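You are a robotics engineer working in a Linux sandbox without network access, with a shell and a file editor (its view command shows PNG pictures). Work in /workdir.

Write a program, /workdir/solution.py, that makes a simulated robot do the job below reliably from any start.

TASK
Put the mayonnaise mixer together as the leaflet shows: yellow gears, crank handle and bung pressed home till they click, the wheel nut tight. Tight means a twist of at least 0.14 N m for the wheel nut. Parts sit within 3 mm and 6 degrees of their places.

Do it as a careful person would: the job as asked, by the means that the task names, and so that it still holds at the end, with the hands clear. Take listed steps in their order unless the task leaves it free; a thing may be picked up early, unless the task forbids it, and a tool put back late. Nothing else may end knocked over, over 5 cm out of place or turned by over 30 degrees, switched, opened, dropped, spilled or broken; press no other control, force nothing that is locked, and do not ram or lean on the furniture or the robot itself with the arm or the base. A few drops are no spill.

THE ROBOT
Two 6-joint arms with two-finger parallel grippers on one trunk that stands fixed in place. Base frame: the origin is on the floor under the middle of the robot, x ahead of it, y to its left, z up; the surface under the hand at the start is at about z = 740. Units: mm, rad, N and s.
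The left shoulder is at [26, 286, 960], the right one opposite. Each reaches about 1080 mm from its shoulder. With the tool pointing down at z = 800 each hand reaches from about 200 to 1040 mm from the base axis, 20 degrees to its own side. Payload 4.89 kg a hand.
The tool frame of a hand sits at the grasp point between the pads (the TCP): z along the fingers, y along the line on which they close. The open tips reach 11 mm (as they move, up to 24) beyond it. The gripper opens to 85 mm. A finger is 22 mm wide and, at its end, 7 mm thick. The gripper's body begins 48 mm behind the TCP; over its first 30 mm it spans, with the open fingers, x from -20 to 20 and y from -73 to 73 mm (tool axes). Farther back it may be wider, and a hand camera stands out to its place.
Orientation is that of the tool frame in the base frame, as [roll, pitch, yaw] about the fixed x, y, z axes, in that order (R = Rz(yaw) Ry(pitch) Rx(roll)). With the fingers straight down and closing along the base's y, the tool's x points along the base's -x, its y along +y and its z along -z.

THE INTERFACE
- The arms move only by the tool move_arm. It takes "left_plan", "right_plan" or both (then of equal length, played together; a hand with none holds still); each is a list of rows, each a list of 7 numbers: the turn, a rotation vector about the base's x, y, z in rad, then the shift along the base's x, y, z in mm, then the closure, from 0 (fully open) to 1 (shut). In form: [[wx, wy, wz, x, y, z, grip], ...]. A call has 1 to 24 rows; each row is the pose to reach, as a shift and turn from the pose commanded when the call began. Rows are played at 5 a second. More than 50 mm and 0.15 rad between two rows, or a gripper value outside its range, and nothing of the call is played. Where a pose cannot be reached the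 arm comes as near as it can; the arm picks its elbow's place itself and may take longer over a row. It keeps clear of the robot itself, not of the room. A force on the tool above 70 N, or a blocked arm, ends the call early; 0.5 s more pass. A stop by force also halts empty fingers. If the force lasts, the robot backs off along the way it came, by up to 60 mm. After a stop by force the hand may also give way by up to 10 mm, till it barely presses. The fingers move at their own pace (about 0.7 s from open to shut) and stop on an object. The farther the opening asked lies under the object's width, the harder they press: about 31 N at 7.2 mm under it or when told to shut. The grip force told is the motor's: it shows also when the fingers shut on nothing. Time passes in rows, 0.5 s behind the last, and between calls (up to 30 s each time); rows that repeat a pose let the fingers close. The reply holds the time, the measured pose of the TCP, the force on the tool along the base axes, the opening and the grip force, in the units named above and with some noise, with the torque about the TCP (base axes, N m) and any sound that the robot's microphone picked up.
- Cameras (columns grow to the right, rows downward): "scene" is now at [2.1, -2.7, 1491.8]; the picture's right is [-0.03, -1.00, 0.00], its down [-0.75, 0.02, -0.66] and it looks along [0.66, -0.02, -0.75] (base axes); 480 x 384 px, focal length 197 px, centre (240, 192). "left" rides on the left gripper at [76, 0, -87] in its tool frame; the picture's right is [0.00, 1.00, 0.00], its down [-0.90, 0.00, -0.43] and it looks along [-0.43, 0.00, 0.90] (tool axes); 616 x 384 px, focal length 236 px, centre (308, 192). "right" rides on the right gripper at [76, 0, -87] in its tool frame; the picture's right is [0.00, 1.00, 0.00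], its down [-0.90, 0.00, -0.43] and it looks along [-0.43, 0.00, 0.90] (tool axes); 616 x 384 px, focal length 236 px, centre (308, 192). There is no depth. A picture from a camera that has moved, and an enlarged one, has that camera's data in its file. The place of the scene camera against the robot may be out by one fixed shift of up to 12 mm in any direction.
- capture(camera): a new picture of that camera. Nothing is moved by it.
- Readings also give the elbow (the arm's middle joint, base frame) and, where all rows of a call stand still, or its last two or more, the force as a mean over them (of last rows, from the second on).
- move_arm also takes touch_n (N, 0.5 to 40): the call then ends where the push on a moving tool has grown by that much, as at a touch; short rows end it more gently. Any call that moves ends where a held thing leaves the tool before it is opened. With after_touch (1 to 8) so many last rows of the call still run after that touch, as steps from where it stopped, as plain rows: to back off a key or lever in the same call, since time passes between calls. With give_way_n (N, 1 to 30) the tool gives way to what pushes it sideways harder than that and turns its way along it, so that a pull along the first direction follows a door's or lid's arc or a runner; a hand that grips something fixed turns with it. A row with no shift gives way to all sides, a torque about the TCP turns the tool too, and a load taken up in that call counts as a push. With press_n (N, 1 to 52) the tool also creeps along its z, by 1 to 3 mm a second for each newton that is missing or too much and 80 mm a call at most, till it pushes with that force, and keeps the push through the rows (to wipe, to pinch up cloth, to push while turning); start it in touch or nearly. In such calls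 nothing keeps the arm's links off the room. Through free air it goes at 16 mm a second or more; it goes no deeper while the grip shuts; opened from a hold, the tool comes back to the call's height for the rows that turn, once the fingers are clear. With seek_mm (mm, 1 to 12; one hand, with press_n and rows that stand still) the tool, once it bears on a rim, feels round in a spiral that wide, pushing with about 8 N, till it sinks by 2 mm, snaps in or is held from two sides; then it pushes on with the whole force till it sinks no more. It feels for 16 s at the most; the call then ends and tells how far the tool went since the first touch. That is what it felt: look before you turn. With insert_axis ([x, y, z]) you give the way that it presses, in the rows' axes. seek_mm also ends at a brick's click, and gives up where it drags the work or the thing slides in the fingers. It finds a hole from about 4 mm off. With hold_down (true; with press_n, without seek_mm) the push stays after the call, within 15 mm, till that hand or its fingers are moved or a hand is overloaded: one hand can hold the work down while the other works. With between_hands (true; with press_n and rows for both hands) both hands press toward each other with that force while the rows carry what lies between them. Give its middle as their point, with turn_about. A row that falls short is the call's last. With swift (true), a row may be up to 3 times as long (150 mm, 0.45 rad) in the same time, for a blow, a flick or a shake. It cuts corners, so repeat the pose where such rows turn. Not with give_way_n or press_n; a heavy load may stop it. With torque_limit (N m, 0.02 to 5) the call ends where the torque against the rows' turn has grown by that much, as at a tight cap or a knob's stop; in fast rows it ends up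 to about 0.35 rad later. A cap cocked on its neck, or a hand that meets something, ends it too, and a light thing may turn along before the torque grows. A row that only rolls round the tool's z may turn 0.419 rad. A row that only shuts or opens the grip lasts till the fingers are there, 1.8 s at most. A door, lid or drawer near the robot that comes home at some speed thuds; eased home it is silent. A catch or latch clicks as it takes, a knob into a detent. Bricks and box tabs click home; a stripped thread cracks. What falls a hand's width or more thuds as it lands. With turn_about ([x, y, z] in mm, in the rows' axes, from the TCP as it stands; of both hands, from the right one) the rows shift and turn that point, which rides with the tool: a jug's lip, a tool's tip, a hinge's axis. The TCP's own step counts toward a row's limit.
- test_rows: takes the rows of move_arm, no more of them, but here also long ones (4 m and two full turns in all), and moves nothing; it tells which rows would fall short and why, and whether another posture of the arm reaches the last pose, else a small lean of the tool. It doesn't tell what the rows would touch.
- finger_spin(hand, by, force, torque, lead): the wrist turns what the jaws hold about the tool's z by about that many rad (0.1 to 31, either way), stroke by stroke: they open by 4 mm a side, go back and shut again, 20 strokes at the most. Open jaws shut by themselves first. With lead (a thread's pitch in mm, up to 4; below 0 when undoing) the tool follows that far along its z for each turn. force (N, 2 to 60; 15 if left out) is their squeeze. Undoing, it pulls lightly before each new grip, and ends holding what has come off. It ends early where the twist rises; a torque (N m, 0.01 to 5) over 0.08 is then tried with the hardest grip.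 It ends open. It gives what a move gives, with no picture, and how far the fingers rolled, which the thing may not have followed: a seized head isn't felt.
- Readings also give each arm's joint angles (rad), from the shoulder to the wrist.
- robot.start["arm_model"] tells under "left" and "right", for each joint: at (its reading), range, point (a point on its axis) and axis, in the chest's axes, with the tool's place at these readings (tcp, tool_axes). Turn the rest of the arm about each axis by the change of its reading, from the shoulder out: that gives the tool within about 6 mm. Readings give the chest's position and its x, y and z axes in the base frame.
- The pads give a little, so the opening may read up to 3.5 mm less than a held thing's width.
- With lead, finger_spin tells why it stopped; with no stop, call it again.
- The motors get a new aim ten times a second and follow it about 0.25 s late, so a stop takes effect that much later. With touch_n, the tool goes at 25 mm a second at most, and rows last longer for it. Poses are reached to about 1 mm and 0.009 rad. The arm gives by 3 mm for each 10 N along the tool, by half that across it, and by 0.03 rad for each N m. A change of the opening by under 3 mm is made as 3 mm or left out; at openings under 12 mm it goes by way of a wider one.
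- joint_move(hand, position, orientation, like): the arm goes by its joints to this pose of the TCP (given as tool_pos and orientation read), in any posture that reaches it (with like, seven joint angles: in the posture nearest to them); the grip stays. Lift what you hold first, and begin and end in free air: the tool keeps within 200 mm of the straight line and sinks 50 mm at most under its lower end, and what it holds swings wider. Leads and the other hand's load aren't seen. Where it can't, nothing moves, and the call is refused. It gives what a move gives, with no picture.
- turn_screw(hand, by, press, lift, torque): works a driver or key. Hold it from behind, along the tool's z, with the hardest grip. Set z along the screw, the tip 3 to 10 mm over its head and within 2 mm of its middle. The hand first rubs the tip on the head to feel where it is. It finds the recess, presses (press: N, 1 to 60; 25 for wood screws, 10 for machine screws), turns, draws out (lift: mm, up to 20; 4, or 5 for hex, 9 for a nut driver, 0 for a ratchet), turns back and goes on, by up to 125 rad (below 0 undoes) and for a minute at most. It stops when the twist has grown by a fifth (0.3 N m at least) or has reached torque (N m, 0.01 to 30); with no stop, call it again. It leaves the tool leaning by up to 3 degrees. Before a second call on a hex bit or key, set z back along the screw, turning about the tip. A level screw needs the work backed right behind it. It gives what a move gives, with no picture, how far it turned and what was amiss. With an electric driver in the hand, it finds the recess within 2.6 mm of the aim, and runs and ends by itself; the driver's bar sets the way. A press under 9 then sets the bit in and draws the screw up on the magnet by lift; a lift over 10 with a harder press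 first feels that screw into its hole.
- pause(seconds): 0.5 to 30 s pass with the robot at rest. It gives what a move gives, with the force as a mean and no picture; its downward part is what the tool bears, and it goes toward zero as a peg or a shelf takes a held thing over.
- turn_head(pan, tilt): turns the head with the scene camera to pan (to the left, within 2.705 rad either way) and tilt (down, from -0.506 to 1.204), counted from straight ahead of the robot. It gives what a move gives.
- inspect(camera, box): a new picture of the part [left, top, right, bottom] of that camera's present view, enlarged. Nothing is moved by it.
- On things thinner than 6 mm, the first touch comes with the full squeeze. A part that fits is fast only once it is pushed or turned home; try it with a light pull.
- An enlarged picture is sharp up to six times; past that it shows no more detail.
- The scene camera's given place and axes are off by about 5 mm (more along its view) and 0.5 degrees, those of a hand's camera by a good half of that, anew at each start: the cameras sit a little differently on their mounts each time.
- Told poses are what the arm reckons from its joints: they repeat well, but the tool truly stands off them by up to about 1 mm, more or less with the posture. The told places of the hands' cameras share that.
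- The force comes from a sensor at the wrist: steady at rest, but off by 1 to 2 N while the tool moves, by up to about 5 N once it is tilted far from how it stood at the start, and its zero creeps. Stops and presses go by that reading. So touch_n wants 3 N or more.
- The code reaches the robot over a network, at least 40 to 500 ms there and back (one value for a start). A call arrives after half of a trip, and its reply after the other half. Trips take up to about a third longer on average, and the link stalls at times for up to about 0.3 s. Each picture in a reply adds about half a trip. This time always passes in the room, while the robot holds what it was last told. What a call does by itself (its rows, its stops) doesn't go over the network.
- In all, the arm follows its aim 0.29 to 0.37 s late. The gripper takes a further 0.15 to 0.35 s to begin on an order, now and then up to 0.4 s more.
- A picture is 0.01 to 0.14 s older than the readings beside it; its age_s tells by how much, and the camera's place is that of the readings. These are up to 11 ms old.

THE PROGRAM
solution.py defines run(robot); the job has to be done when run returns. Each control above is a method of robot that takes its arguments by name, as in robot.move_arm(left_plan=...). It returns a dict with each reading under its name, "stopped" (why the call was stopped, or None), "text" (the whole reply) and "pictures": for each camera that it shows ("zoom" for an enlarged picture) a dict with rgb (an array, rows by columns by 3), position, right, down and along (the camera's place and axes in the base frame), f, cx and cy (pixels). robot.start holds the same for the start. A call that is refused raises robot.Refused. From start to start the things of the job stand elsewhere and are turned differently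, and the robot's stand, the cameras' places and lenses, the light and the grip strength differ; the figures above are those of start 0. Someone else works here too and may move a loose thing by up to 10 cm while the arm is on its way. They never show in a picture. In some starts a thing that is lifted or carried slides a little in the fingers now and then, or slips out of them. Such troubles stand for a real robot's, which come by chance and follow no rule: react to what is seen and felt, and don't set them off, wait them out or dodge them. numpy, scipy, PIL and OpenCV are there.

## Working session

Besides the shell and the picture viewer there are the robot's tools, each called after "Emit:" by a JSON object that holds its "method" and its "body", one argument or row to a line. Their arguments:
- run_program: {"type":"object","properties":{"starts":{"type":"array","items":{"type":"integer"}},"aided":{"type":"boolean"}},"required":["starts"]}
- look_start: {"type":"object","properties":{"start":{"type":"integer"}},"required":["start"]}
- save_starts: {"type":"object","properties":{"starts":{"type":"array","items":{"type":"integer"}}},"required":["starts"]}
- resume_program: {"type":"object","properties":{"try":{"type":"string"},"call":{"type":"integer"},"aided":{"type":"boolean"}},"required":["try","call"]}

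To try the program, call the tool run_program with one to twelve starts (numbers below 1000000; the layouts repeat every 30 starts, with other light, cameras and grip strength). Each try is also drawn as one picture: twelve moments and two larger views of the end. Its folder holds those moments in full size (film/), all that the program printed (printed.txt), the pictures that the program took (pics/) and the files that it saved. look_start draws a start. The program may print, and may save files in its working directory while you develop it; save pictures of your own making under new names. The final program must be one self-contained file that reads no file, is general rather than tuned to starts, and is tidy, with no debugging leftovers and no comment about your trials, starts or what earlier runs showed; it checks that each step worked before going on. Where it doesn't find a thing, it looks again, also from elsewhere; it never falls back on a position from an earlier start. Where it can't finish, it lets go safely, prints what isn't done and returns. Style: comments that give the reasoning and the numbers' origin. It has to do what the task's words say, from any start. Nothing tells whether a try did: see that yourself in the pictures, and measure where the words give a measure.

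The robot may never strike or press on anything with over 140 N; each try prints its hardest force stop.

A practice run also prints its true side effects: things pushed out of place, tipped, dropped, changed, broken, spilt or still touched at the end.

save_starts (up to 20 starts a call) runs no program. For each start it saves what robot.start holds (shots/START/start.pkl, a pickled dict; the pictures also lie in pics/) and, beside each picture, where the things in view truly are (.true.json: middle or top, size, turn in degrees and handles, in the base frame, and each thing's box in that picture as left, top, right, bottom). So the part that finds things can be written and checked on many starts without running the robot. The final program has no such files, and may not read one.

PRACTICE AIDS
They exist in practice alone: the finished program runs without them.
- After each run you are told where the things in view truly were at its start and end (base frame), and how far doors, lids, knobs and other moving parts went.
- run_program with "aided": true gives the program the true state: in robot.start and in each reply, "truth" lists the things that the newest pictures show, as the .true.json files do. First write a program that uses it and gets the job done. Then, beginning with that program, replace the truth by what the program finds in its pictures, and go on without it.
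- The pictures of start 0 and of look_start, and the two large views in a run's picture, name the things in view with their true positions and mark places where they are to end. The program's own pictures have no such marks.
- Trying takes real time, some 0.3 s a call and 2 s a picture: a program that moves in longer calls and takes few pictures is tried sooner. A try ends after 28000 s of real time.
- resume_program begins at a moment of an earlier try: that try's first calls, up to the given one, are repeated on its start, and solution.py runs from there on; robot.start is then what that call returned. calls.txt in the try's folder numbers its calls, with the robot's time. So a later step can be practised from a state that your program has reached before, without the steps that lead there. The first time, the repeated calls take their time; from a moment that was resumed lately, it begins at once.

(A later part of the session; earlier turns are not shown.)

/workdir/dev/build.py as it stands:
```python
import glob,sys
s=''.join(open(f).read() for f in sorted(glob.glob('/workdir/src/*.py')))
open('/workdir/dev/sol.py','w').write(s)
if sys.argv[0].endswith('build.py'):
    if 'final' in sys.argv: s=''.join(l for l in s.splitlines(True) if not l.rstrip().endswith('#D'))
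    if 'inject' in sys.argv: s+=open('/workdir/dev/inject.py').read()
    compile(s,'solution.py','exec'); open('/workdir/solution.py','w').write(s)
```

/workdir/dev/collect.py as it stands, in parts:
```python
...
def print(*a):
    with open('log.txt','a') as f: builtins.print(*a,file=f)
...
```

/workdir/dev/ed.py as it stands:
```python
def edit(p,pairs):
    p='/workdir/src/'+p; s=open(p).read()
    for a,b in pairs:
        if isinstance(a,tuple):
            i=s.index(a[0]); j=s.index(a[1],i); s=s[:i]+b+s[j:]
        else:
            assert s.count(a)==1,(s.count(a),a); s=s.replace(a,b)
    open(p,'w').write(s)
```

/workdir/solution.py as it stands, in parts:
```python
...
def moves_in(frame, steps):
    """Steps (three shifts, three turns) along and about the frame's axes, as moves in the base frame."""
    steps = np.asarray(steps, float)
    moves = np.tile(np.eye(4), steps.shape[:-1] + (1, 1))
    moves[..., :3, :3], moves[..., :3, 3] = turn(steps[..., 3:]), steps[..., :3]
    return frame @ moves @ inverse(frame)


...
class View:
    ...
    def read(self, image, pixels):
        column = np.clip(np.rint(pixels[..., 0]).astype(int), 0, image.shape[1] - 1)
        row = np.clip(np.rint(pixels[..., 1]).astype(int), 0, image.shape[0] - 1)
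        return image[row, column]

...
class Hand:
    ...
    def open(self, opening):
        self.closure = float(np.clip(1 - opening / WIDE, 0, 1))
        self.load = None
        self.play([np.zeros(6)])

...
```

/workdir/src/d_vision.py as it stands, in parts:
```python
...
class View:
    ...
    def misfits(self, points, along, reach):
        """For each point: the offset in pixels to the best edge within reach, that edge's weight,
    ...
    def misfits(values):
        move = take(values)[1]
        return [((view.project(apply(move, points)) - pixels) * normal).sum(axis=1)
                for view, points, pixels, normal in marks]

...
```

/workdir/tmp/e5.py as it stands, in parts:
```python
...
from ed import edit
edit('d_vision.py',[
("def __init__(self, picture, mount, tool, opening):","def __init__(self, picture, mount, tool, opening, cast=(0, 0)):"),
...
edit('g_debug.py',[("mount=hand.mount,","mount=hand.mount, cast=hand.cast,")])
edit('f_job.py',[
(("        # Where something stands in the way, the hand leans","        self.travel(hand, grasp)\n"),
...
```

```bash
cd /workdir && python dev/stats.py 028 2>&1 | tail -40
```

```text
CALIB 
     misfit 0.18..0.28
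JAR 
     confirm 0.57..0.71
BEATER 0.1 0.1 -0.3 -0.3 -0.0 0.1 -0.3 -0.2 0.2 -0.3 -0.1 -0.1 -0.0 -0.2 0.1 -0.1 0.1 -0.0 0.2 -0.1 0.2 0.1 0.2 -0.0
     confirm 0.40..0.59 | pre 0.53..0.69 | gripped 0.52..0.74 | mixer_sight 0.50..0.72 | grip 0.56..0.73 | gripgain -0.02..0.34 | mixer_line 0.48..0.71 | mixer_res 0.45..0.65 | result 0.54..0.74 | res_dz -1.15..2.98 | res_tilt 0.00..0.80
LID 4.0>-0.8 0.4 4.7>-0.5 3.8>0.2 -0.5 0.5 0.1 -0.4 5.2>1.0 0.2 5.0>0.4 0.2
     confirm 0.74..0.94 | pre 0.69..0.91 | gripped 0.63..0.95 | mixer_sight 0.41..0.51 | grip 0.66..0.95 | gripgain -0.02..0.47 | mixer_line 0.09..0.39 | mixer_res 0.39..0.76 | result 0.69..0.89 | res_dz -0.30..0.26 | res_tilt 0.10..0.70
GEAR 1.0>-0.5 0.9>-0.7 0.8>-0.8 0.9>-0.7 1.1>-0.7 1.0>-0.6 1.2>-1.5 1.1>-1.5 0.7>-1.1 1.0>-0.4 0.8>-1.7 0.7>-1.7 0.7>-1.7 1.0>-1.6 0.9>-1.0 0.8>-1.5 0.5>-0.9 -0.0>-1.8 1.1>-1.0 1.1>-0.7 0.6>-0.9 1.1>-1.4 0.9>-0.9 1.1>-0.8
     confirm 0.02..0.74 | pre 0.04..0.68 | gripped 0.60..0.70 | mixer_sight 0.59..0.79 | grip 0.49..0.67 | gripgain -0.07..0.20 | mixer_line 0.49..0.80 | mixer_res 0.59..0.92 | result 0.62..0.72 | res_dz -0.59..1.10 | res_tilt 0.10..1.10
CRANK WHEEL 0.6 0.5 0.7 0.8 0.9 0.2 0.4 0.5 21.6>21.5 15.5>0.2 1.0 0.6 0.5
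     confirm 0.67..0.74 | pre 0.64..0.73 | gripped 0.62..0.69 | mixer_sight 0.59..0.75 | grip 0.56..0.70 | gripgain -0.01..0.58 | mixer_line 0.57..0.82 | mixer_res 0.59..0.75 | result 0.62..0.70 | res_dz 0.18..0.76 | res_tilt 0.20..0.50
WHEEL NUT 0.5 -0.2 0.0 0.3 0.0 -0.1 0.0 0.0 -0.2 0.2 -0.2 0.1
     confirm 0.01..0.61 | pre 0.20..0.78 | gripped 0.52..0.71 | mixer_sight 0.53..0.69 | grip 0.69..0.79 | gripgain -0.01..0.02 | mixer_line 0.66..0.76 | mixer_res 0.54..0.66 | result 0.58..0.71 | res_dz -0.86..1.33 | res_tilt 0.20..1.20
CRANK HANDLE 0.7>-1.4 0.2>-1.6 0.4>-2.3 0.5>-2.3 0.1>-2.8 0.2>-3.2 0.2>-3.5 0.3>-3.8 0.3>-2.0 0.2>-4.1 0.3>-3.6 0.1>-2.8
     confirm 0.00..0.88 | pre 0.01..0.84 | gripped 0.62..0.73 | mixer_sight 0.54..0.67 | grip 0.63..0.74 | gripgain -0.04..0.02 | mixer_line 0.56..0.71 | mixer_res 0.45..0.68 | result 0.57..0.76 | res_dz -0.76..1.03 | res_tilt 0.10..0.90
BUNG 8.1>-0.7 4.4>-0.9 8.7>-1.0 4.1>-1.1 5.5>0.2 5.6>-1.3 4.0>-1.4 3.9>-1.1 4.2>-0.9 8.9>-0.7 4.9>-0.6 4.0>-1.0
     confirm 0.83..0.89 | pre 0.83..0.89 | gripped 0.68..0.77 | mixer_sight 0.57..0.76 | grip 0.69..0.80 | gripgain -0.02..0.03 | mixer_line 0.61..0.83 | mixer_res 0.58..0.75 | result 0.82..0.89 | res_dz -0.53..0.84 | res_tilt 0.20..0.70
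DRIPPER -0.6 -0.6 -0.8 -0.5 -0.1 -0.5 -0.6 -0.5 -0.4 -0.4 -0.5 11.5 11.6 11.7 -0.4
     confirm 0.83..0.92 | pre 0.83..0.88 | gripped 0.81..0.88 | mixer_sight 0.56..0.80 | grip 0.80..0.87 | gripgain -0.02..0.04 | mixer_line 0.53..0.81 | mixer_res 0.59..0.77 | result 0.88..0.93 | res_dz -1.52..-0.37 | res_tilt 0.00..1.00
NEEDLE 0.1 -0.0 -0.1 -0.2 -0.2 -0.3 -0.0 -0.1 -0.6 -0.2 0.2 1.3>1.2
     confirm 0.65..0.76 | pre 0.65..0.78 | gripped 0.57..0.71 | mixer_sight 0.65..0.82 | grip 0.68..0.75 | gripgain -0.03..0.05 | mixer_line 0.65..0.83 | mixer_res 0.64..0.80 | result 0.78..0.84 | res_dz 0.52..1.80 | res_tilt 0.20..0.50
```

```bash
cd /workdir && sed -n '/^DRIPPER/,/^NEEDLE/p' runs/028_start211/log.txt | cut -c1-190; grep calib runs/028_start211/log.txt; sed -n '/^CRANK WHEEL/,/^WHEEL NUT/p' runs/028_start190/log.txt | cut -c1-190
```

```text
DRIPPER
    #83
  confirm dripper 0.88 [ 0.61 -0.18  0.  ] 0.0 
    #84
  pre 0.84 [-0.17  0.13] 0.0 heading -0.35 off [ 0.16 -0.23  0.05]
    #85
  gripped 0.83 43.5 [-0.03  0.35 66.24] 29.6
    #86
  mixer 0.71 [-0.07  0.49] 0.1
  refine lid 0.91 [-0.85 -0.43] -0.1
    #87
  grip 0.79 0.81 [-0.89 -0.07 -0.02 -0.07  0.2  -0.  ] [-0.77 -0.12 -0.01  0.    0.39  0.  ] 
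  mixer 0.66 [-0.5  0.2] 0.13
  aim [0, 0] miss [-0.3  -0.22] tilt 0.16 heading 0.01
  touch dripper 11.5 [-0.4, 0.5, 0.7]
  MISS
    #88
  mixer 0.73 [-0.02 -0.03] 0.12
  refine lid 0.88 [-0.07 -0.06] -0.1
    #89
  grip 0.81 0.81 [ 0.24  0.05  0.01 -0.03  0.08 -0.  ] [ 0.45  0.08  0.02 -0.08  0.34  0.  ] 
  mixer 0.61 [-0.45 -0.18] 0.1
  aim [0, 0] miss [0.04 0.94] tilt 0.25 heading 0.0
  touch dripper 11.6 [-0.4, 0.4, 1.0]
  MISS
    #90
  grip 0.8 0.81 [ 0.11 -0.31  0.03  0.03  0.1   0.  ] [-0.12 -0.32  0.37  0.07  0.11  0.  ] 
  mixer 0.63 [-0.73  0.16] 0.05
  aim [1.2, 0] miss [ 0.18 -0.04] tilt 0.35 heading 0.01
  touch dripper 11.7 [-0.4, 0.2, 0.3]
  MISS
    #91
  grip 0.78 0.8 [ 0.5  -0.11  0.05  0.08  0.05  0.  ] [ 0.19 -0.04  0.51  0.01  0.08  0.  ] 
  mixer 0.71 [-0.91  0.  ] 0.14
  aim [-1.2, 0] miss [-0.07  0.52] tilt 0.17 heading 0.01
  touch dripper -0.4 [-0.7, 0.5, 0.8]
    #92
  mixer 0.68 [-0.16 -0.23] -0.11
  result dripper 0.91 [ 0.71 -0.02 -0.81] tilt 1.0 yaw -0.0 t 802.7
  refine dripper 0.89 [1.1  0.42] 0.0
NEEDLE
calib left [-0.53  1.75 -6.14] [-0.83  2.16  0.9 ] [ 3.59 -0.13] 0.2
calib right [-0.76 -4.29 -6.78] [-3.32 -1.4  -0.35] [ 0.08 -0.89] 0.21
CRANK WHEEL
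    #58
  confirm crank wheel 0.69 [-0.6   0.66 -0.  ] -89.7 [0.51 0.63]
    #59
  pre 0.64 [-0.37 -0.43] -89.8 heading 1.23 off [-0.09  0.82 -0.  ]
    #60
  gripped 0.62 21.6 [-0.04  0.13 33.42] 36.4
    #61
  mixer 0.67 [-1.19 -2.25] 0.02
  refine lid 0.66 [-0.01 -0.04] 0.0
  refine yellow gear 0.0 [0. 0.] 0.0
    #62
  grip 0.6 0.62 [-0.32 -0.09  0.02  0.11 -0.04 -0.  ] [-1.01 -0.08  0.88  0.1  -0.5  -0.06] 
  mixer 0.58 [-0.17 -0.48] 0.04
  aim [0, 0] miss [ 0.2  -0.67] tilt 0.09 heading 0.72
  touch crank wheel 21.6 [-0.2, 0.2, 2.0]
  press 0 21.5 False [-1.9, -0.9, 9.8]
  MISS
    #63
  mixer 0.67 [ 0.05 -0.01] 0.02
  refine lid 0.66 [-0.01 -0.  ] 0.0
  refine yellow gear 0.0 [0. 0.] 0.0
    #64
  grip 0.6 0.62 [ 0.03 -0.12  0.04  0.06  0.05  0.19] [-0.86 -0.11  1.24  0.12 -0.38  0.2 ] 
  mixer 0.57 [-0.37 -0.56] 0.14
  aim [0, 0] miss [-0.61 -0.02] tilt 0.1 heading 0.72
  touch crank wheel 15.5 [0.3, 1.6, -0.1]
  press 0 0.2 False [0.0, 2.5, 7.6]
    #65
  mixer 0.59 [1.02 1.8 ] -0.09
  result crank wheel 0.62 [-0.11 -0.2   0.28] tilt 0.5 yaw -0.2 t 455.9
  refine crank wheel 0.63 [-0.07 -0.2 ] -0.2
  wheel turn -119.5 0.5603031087528472 0.4453031380423321
WHEEL NUT
```

```bash
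cd /workdir && sed -n '/^WHEEL NUT/,/^CRANK HANDLE/p' runs/028_start186/log.txt | cut -c1-190; sed -n '/^CRANK WHEEL/,/^WHEEL NUT/p' runs/028_start182/log.txt | cut -c1-190 | head -20
```

```text
WHEEL NUT
    #63
  confirm wheel nut 0.54 [-0.06  1.13 -0.  ] -0.0 
    #64
  pre 0.55 [0.09 0.28] -0.0 heading 0.01 off [ 0.37  0.05 -0.02]
    #65
  gripped 0.67 23.3 [ 0.44  0.34 29.1 ] 25.7
    ! right stopped in row 5 (right hand): the held thing left the tool; the commanded pose is now the measured one [] [ 649.  -302.4  936. ] 0.0 t 455.4
  SLIPPED [ 648.65 -302.05  906.9 ]
    #66
  confirm wheel nut 0.29 [ 0.01 -4.14 -0.  ] 0.1 
  cast right [ 0.03 -0.01]
    #67
    #68
    #69
    #70
    #71
    #72
    #73
  finds wheel nut [(0.57, array([ 655., -328.])), (0.55, array([ 647., -312.])), (0.41, array([ 506., -186.]))]
  finds wheel nut [(0.68, array([ 476., -186.])), (0.68, array([ 477., -312.])), (0.68, array([ 476., -240.]))]
  finds wheel nut [(0.56, array([ 648., -313.])), (0.42, array([ 849., -138.])), (0.36, array([ 801., -277.]))]
    #74
    #75
  measure wheel nut [(0.48, 90), (0.19, 24), (0.29, 14), (0.29, 167), (0.38, 93)] [ 648.15 -308.9   756.03] [ 648.86 -309.14  755.6 ]
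  foot 23.3 [ 647.9 -322.1  771.4] 1.56
  swing right [437.7 -53.6 992.2] [-0.13  0.48 -0.87] [ 0.23 -0.84 -0.5 ] [ 0.27  0.03  0.    2.02  2.05  1.05 -1.57] [71.9, -409.9, 1385.0] 533.5
  swing right [ 414.7   32.2 1081.2] [-0.22  0.84 -0.5 ] [ 0.13 -0.48 -0.87] [ 0.27  0.03  0.    2.03  2.06  0.52 -1.57] [70.9, -410.1, 1385.0] 535.2
  swing right [ 407.1   62.8 1182.4] [-0.26  0.96 -0.08] [ 0.02 -0.07 -1.  ] [ 0.27  0.03  0.    2.01  2.    0.08 -1.61] [70.9, -410.1, 1385.0] 536.8
    #76
    #77
  measure wheel nut [(0.6, 4)] [ 402.05   80.02 1195.19] [ 402.85   78.58 1194.38]
    #78
  pre 0.7 [0.1  0.42] 150.4 heading -1.31 off [ 0.73 -0.08  0.72]
    #79
  gripped 0.68 23.3 [-1.18  0.02 29.24] 25.8
  swing right [ 414.7   32.1 1081. ] [-0.23  0.84 -0.5 ] [ 0.13 -0.48 -0.87] [ 0.27  0.03  0.    2.02  2.06  0.52 -1.57] [72.2, -410.1, 1385.0] 579.0
  swing right [437.9 -53.9 992.7] [-0.14  0.48 -0.87] [ 0.23 -0.83 -0.5 ] [ 0.26  0.03  0.    2.02  2.05  1.04 -1.58] [71.9, -409.1, 1385.0] 580.8
  swing right [ 470.1 -169.8  960. ] [-0.    0.01 -1.  ] [ 0.27 -0.96 -0.01] [ 0.26  0.03  0.    2.02  2.06  1.56 -1.58] [70.8, -409.9, 1385.0] 582.5
    #80
  mixer 0.65 [0.47 0.23] 0.25
  refine lid 0.65 [ 0.16 -0.02] 0.2
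    #81
  grip 0.76 0.75 [ 0.26  0.24  0.   -0.09 -0.01 -0.  ] [ 0.6   0.08 -0.64  0.04 -0.53 -0.  ] 
  mixer 0.76 [0.05 0.13] -0.17
  aim [0, 0] miss [-0.35  0.64] tilt 0.57 heading 0.01
  touch wheel nut -0.1 [-0.6, -0.6, 0.9]
  spin [722.1 117.1 898. ] -0.43 13.003 35.1 [0.08, 0.0, 0.01]
  spin [722.2 116.8 894. ] -0.86 13.003 35.1 [0.0, -0.02, 0.0]
    ! left the twist at the wrist rose to the torque asked for [] [721.6 117.2 891.4] 35.1 t 761.9
  spin [721.6 117.2 891.4] -1.94 10.612 35.1 [0.03, -0.03, 0.01]
    #82
  mixer 0.61 [0.14 0.12] 0.31
  result wheel nut 0.67 [0.15 0.03 0.69] tilt 0.8 yaw 0.0 t 767.1
  refine wheel nut 0.67 [ 0.13 -0.16] -0.0
CRANK HANDLE
CRANK WHEEL
    #67
  confirm crank wheel 0.69 [-0.13  0.58  0.  ] -90.1 [0.49 0.58]
    #68
  pre 0.68 [-0.72 -0.05] -89.9 heading -1.92 off [-0.03 -0.13  0.1 ]
    #69
  gripped 0.66 21.6 [ 0.18 -0.38 33.49] 25.1
    ! right stopped in row 5 (right hand): the held thing left the tool; the commanded pose is now the measured one [] [ 635.8 -223.4  801.8] 0.0 t 378.9
  SLIPPED [ 635.48 -223.34  768.31]
    #70
  confirm crank wheel 0.68 [ 1.01  0.3  -0.  ] -97.3 [0.5  0.58]
    #71
  pre 0.69 [-0.14  0.14] -97.2 heading -1.96 off [ 0.21 -0.38  0.2 ]
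    #72
  gripped 0.65 21.3 [ 0.02 -0.14 33.41] 24.5
    #73
  mixer 0.64 [0.67 0.34] -0.22
  refine lid 0.59 [ 0.36 -0.16] 0.0
  refine yellow gear 0.73 [-0.06  0.01] -0.0
    #74
```

```bash
cd /workdir && cp -r src keep/src_028 && python dev/build.py final && cp solution.py keep/sol_028_final.py && wc solution.py && awk 'length>120{print FILENAME": "FNR": "length}' solution.py; grep -nE "#D|log\(|EVIDENCE|JOB\b|open\(.*['\"]|pickle|start [0-9]|trial|runs?/" solution.py; python -m pyflakes solution.py 2>&1 | head; python -m pycodestyle --max-line-length=120 solution.py 2>&1 | head
```

```text
 1586 10056 80088 solution.py
solution.py: 1121: 121
415:        levels = np.log(self.smooth + 4)
550:        trials = step + np.array(list(itertools.product(*(range(-n, n + 1) for n in counts)))) * pitch / lever
552:        scores = np.concatenate([agreement(sights, moves_in(frame, trials[k:k + 100]), slack)
553:                                 for k in range(0, len(trials), 100)])  # in batches, to spare memory
554:        step = trials[np.argmax(scores - 0.01 * ((trials / leeway) ** 2).sum(axis=1))]
717:        values = least_squares(lambda trial: np.concatenate([*misfits(trial), 2 * trial[:6]]), values).x
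python3.13: No module named pyflakes
python3.13: No module named pycodestyle
```

```bash
cd /workdir && cat src/b_solids.py; cat dev/build.py; tail -25 solution.py
```

```text
# ------------------------------------------------------------------ solids
# A solid tells which points lie inside it (for what hides what) and gives its edges as
# an eye sees them: rows of point and direction, one for every `gap` mm.

SKIN = 0.3  # solids count as this much smaller, so that they don't hide their own edges


def line(start, end, gap):
    start, end = np.asarray(start, float), np.asarray(end, float)
    count = max(1, round(np.linalg.norm(end - start) / gap))
    share = (np.arange(count)[:, None] + 0.5) / count
    return np.hstack([start + share * (end - start), np.tile(unit(end - start), (count, 1))])


def ring(x, y, radius, z, gap):
    angle = np.linspace(0, 2 * np.pi, max(12, round(2 * np.pi * radius / gap)), endpoint=False)
    cos, sin = np.cos(angle), np.sin(angle)
    return np.column_stack([x + radius * cos, y + radius * sin, 0 * cos + z, -sin, cos, 0 * cos])


class Lathe:
    """A turned solid, with (radius, height) corners from foot to top; socket is the radius of a hole in its foot."""

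    def __init__(self, outline, at=(0, 0), bore=(), socket=0.0):
        self.outline, self.at, self.bore = np.array(outline, float), at, np.array(bore, float)
        self.rings, self.socket = [*outline, *bore[-1:]], socket

    def inside(self, points):
        radius, z = np.hypot(points[..., 0] - self.at[0], points[..., 1] - self.at[1]), points[..., 2]
        radii, heights = self.outline.T
        solid = (z > heights[0] + SKIN) & (z < heights[-1] - SKIN) & (radius < np.interp(z, heights, radii) - SKIN)
        if len(self.bore):
            solid &= radius > np.interp(z, self.bore[:, 1], self.bore[:, 0]) + SKIN
        return solid

    def edges(self, eye, gap):
        found = [ring(*self.at, radius, z, gap) for radius, z in self.rings]
        if self.socket and eye[2] < 0:
            found.append(ring(*self.at, self.socket, 0, gap))
        offset = eye[:2] - self.at
        for (r0, z0), (r1, z1) in zip(self.outline, self.outline[1:]):
            if z1 - z0 < 3:
                continue
            # A cone's flanks lie where the line of sight touches it.
            reach = (r0 + (r1 - r0) / (z1 - z0) * (eye[2] - z0)) / max(np.hypot(*offset), 1e-6)
            for side in (-1, 1) if abs(reach) < 0.95 else ():
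                angle = np.arctan2(offset[1], offset[0]) + side * np.arccos(reach)
                way = np.array([np.cos(angle), np.sin(angle)])
                found.append(line([*(self.at + r0 * way), z0], [*(self.at + r1 * way), z1], gap))
        return found


class Block:
    """A box. Its edges are those of its top: the sides, up to the rounded corners, and the holes."""

    def __init__(self, low, high, corner=1.0, holes=()):
        self.low, self.high = np.array(low, float), np.array(high, float)
        self.corner, self.holes = corner, holes

    def inside(self, points):
        return np.all((points > self.low + SKIN) & (points < self.high - SKIN), axis=-1)

    def distance(self, points):
        return np.linalg.norm(points - np.clip(points, self.low, self.high), axis=-1)

    def edges(self, eye, gap):
        (x0, y0, _), (x1, y1, z), cut = self.low, self.high, self.corner
        return ([line([x0 + cut, y, z], [x1 - cut, y, z], 2 * gap) for y in (y0, y1)]
                + [line([x, y0 + cut, z], [x, y1 - cut, z], 2 * gap) for x in (x0, x1)]
                + [ring(x, y, radius, z, gap) for x, y, radius in self.holes])


class Glass(Block):
    """A box that hides nothing."""

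    def inside(self, points):
        return np.zeros(points.shape[:-1], bool)


class Teeth:
    """Gear teeth, one of them along x; flank gives (radius, half width) from root to tip."""

    def __init__(self, count, flank, top):
        self.pitch, self.flank, self.top = 2 * np.pi / count, np.array(flank, float), top
        outline = [(r, -w) for r, w in flank] + [(r, w) for r, w in flank[::-1]]
        tooth = np.vstack([line([*a, top], [*b, top], 1.6) for a, b in zip(outline, outline[1:])])
        turns = [turn([0, 0, k * self.pitch]).T for k in range(count)]
        self.samples = np.vstack([np.hstack([tooth[:, :3] @ t, tooth[:, 3:] @ t]) for t in turns])

    def inside(self, points):
        radius, z = np.hypot(points[..., 0], points[..., 1]), points[..., 2]
        across = radius * np.abs(wrap(np.arctan2(points[..., 1], points[..., 0]), self.pitch))
        return (z > 0) & (z < self.top - SKIN) & (across < np.interp(radius, *self.flank.T, right=0) - SKIN)

    def edges(self, eye, gap):
        return [self.samples if eye[2] > 0 else self.samples * [1, 1, 0, 1, 1, 1]]


class Wires:
    """Four wire hoops round a shaft; path gives a hoop's middle line as (radius, height)."""

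    def __init__(self, path, radius):
        self.radius = radius
        self.hoops = [np.array([[r * c, r * s, z] for r, z in path]) for c, s in ((1, 0), (0, 1), (-1, 0), (0, -1))]

    def inside(self, points):
        return np.zeros(points.shape[:-1], bool)

    def edges(self, eye, gap):
        found = []
        for hoop in self.hoops:
            for start, end in zip(hoop, hoop[1:]):
                along = unit(end - start)
                across = self.radius * unit(np.cross(along, eye - start))
                found += [line(start + 2 * along + side, end - 2 * along + side, gap) for side in (across, -across)]
        return found


def hidden(points, eye, bodies):
    """Which of the points one of the bodies, each given as (solids, pose), hides from the eye."""
    steps = np.cumsum(np.linspace(0.5, 2.5, 90))  # to 135 mm; finest where a thing hides its own edges
    ways, blocked = unit(eye - points), np.zeros(len(points), bool)
    for solids, pose in (body for body in bodies if body[0]):
        starts, local_ways = apply(inverse(pose), points[~blocked]), ways[~blocked] @ pose[:3, :3]
        rays = (starts[:, None] + local_ways[:, None] * steps[:, None]).astype(np.float32)
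        blocked[~blocked] = np.any([solid.inside(rays).any(axis=1) for solid in solids], axis=0)
    return blocked
import glob,sys
s=''.join(open(f).read() for f in sorted(glob.glob('/workdir/src/*.py')))
open('/workdir/dev/sol.py','w').write(s)
if sys.argv[0].endswith('build.py'):
    if 'final' in sys.argv: s=''.join(l for l in s.splitlines(True) if not l.rstrip().endswith('#D'))
    if 'inject' in sys.argv: s+=open('/workdir/dev/inject.py').read()
    compile(s,'solution.py','exec'); open('/workdir/solution.py','w').write(s)
                thing.pose = move @ thing.pose
            move, score = locate([view], [thing.body], thing.pose, (1.2, 1.2, 8, 0.08, 0.08, spin),
                                 self.bodies(but=[thing]))
            pose = move @ thing.pose
            # One view tells the height to 2.5 mm; the touch has told it better, so this looks for gross faults.
            if score > SEEN and np.linalg.norm((pose - thing.pose)[:3, 3]) < 4.5 and tilt_of(pose) < 0.1:
                self.refine(view, thing)
                return True
            sights.append((score, pose))
        score, pose = max(sights, key=lambda sight: sight[0])
        if score > kind.least:
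            thing.pose = pose_of(pose[:3, 3], yaw_of(pose))
        return False


def run(robot):
    job = Job(robot)
    try:
        job.assemble()
    except (Trouble, Slipped, robot.Refused) as trouble:
        print(f"Stopped: {trouble}. Not done: {', '.join(job.steps) or 'taking the hands away'}.")
        try:
            job.withdraw()
        except (Trouble, Slipped, robot.Refused) as trouble:
            print(f"The hands could not be taken away: {trouble}.")
```

```bash
cd /workdir && sed -n 1121p solution.py && cat > dev/lint.py <<'E'
import ast,sys,re,collections
src=open('/workdir/solution.py').read(); tree=ast.parse(src)
loads=collections.Counter()
for n in ast.walk(tree):
    if isinstance(n,ast.Name) and isinstance(n.ctx,ast.Load): loads[n.id]+=1
    if isinstance(n,ast.Attribute) and isinstance(n.ctx,ast.Load): loads[n.attr]+=1
for n in ast.walk(tree):
    if isinstance(n,(ast.FunctionDef,ast.ClassDef)) and not loads[n.name] and not n.name.startswith('__'): print('unused def',n.name)
    if isinstance(n,ast.Attribute) and isinstance(n.ctx,ast.Store) and not loads[n.attr]: print('unused attr',n.attr,n.lineno)
    if isinstance(n,ast.alias) and not loads[n.asname or n.name]: print('unused import',n.name)
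    if isinstance(n,ast.AnnAssign) and not loads[n.target.id]: print('unused field',n.target.id)
    if isinstance(n,ast.FunctionDef):
        l={m.id for m in ast.walk(n) if isinstance(m,ast.Name) and isinstance(m.ctx,ast.Load)}
        for m in ast.walk(n):
            if isinstance(m,ast.Name) and isinstance(m.ctx,ast.Store) and m.id not in l and m.id!='_': print('unused local',n.name,m.id,m.lineno)
        for a in n.args.args:
            if a.arg not in l and a.arg!='self': print('unused arg',n.name,a.arg)
for n in tree.body:
    if isinstance(n,ast.Assign):
        for m in ast.walk(n):
            if isinstance(m,ast.Name) and isinstance(m.ctx,ast.Store) and not loads[m.id]: print('unused global',m.id)
# undefined names
import builtins
defined={m.id for m in ast.walk(tree) if isinstance(m,ast.Name) and isinstance(m.ctx,ast.Store)}|{n.name for n in ast.walk(tree) if isinstance(n,(ast.FunctionDef,ast.ClassDef))}|{a.arg for a in ast.walk(tree) if isinstance(a,ast.arg)}|{(a.asname or a.name) for a in ast.walk(tree) if isinstance(a,ast.alias)}|{h.name for h in ast.walk(tree) if isinstance(h,ast.ExceptHandler)}|set(dir(builtins))
print('undefined',{m.id for m in ast.walk(tree) if isinstance(m,ast.Name)}-defined)
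for i,l in enumerate(src.split('\n'),1):
    if len(l)>120: print('long',i)
    if l.rstrip()!=l: print('trailing',i)
for m in re.finditer(r'\n{4,}',src): print('blank lines at',src[:m.start()].count('\n')+1)
E
python dev/lint.py
```

```text
        """Finds how the hand's camera truly sits, from five views of the lid or jar with the wrist turned to and fro."""
unused def run
unused arg edges eye
unused arg edges gap
undefined set()
long 1121
```

```bash
cd /workdir && python - <<'E'
import sys; sys.path.insert(0,'dev')
from ed import edit
edit('f_job.py',[('"""Finds how the hand\'s camera truly sits, from five views of the lid or jar with the wrist turned to and fro."""','"""Finds how the hand\'s camera truly sits, from five views of a large thing with the wrist turned about."""')])
edit('d_vision.py',[('''        trials = step + np.array(list(itertools.product(*(range(-n, n + 1) for n in counts)))) * pitch / lever''','''        grid = step + np.array(list(itertools.product(*(range(-n, n + 1) for n in counts)))) * pitch / lever'''),
('moves_in(frame, trials[k:k + 100])','moves_in(frame, grid[k:k + 100])'),('range(0, len(trials), 100)','range(0, len(grid), 100)'),
('step = trials[np.argmax(scores - 0.01 * ((trials / leeway) ** 2).sum(axis=1))]','step = grid[np.argmax(scores - 0.01 * ((grid / leeway) ** 2).sum(axis=1))]'),
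('lambda trial: np.concatenate([*misfits(trial), 2 * trial[:6]])','lambda guess: np.concatenate([*misfits(guess), 2 * guess[:6]])')])
E
python dev/build.py final && python dev/lint.py; grep -n "trial" solution.py; grep -n "#" solution.py | grep -v "^[0-9]*:# ---" | cut -c1-170 | wc -l; cp solution.py keep/sol_028_final.py; rm -rf keep/src_028; cp -r src keep/src_028; md5sum solution.py; df -h /workdir | tail -1
```

```text
unused def run
unused arg edges eye
unused arg edges gap
undefined set()
90
26e485b80446d7a287e487336e8e5d8e  solution.py
/dev/vda        252G  6.2G   76G   8% /
```

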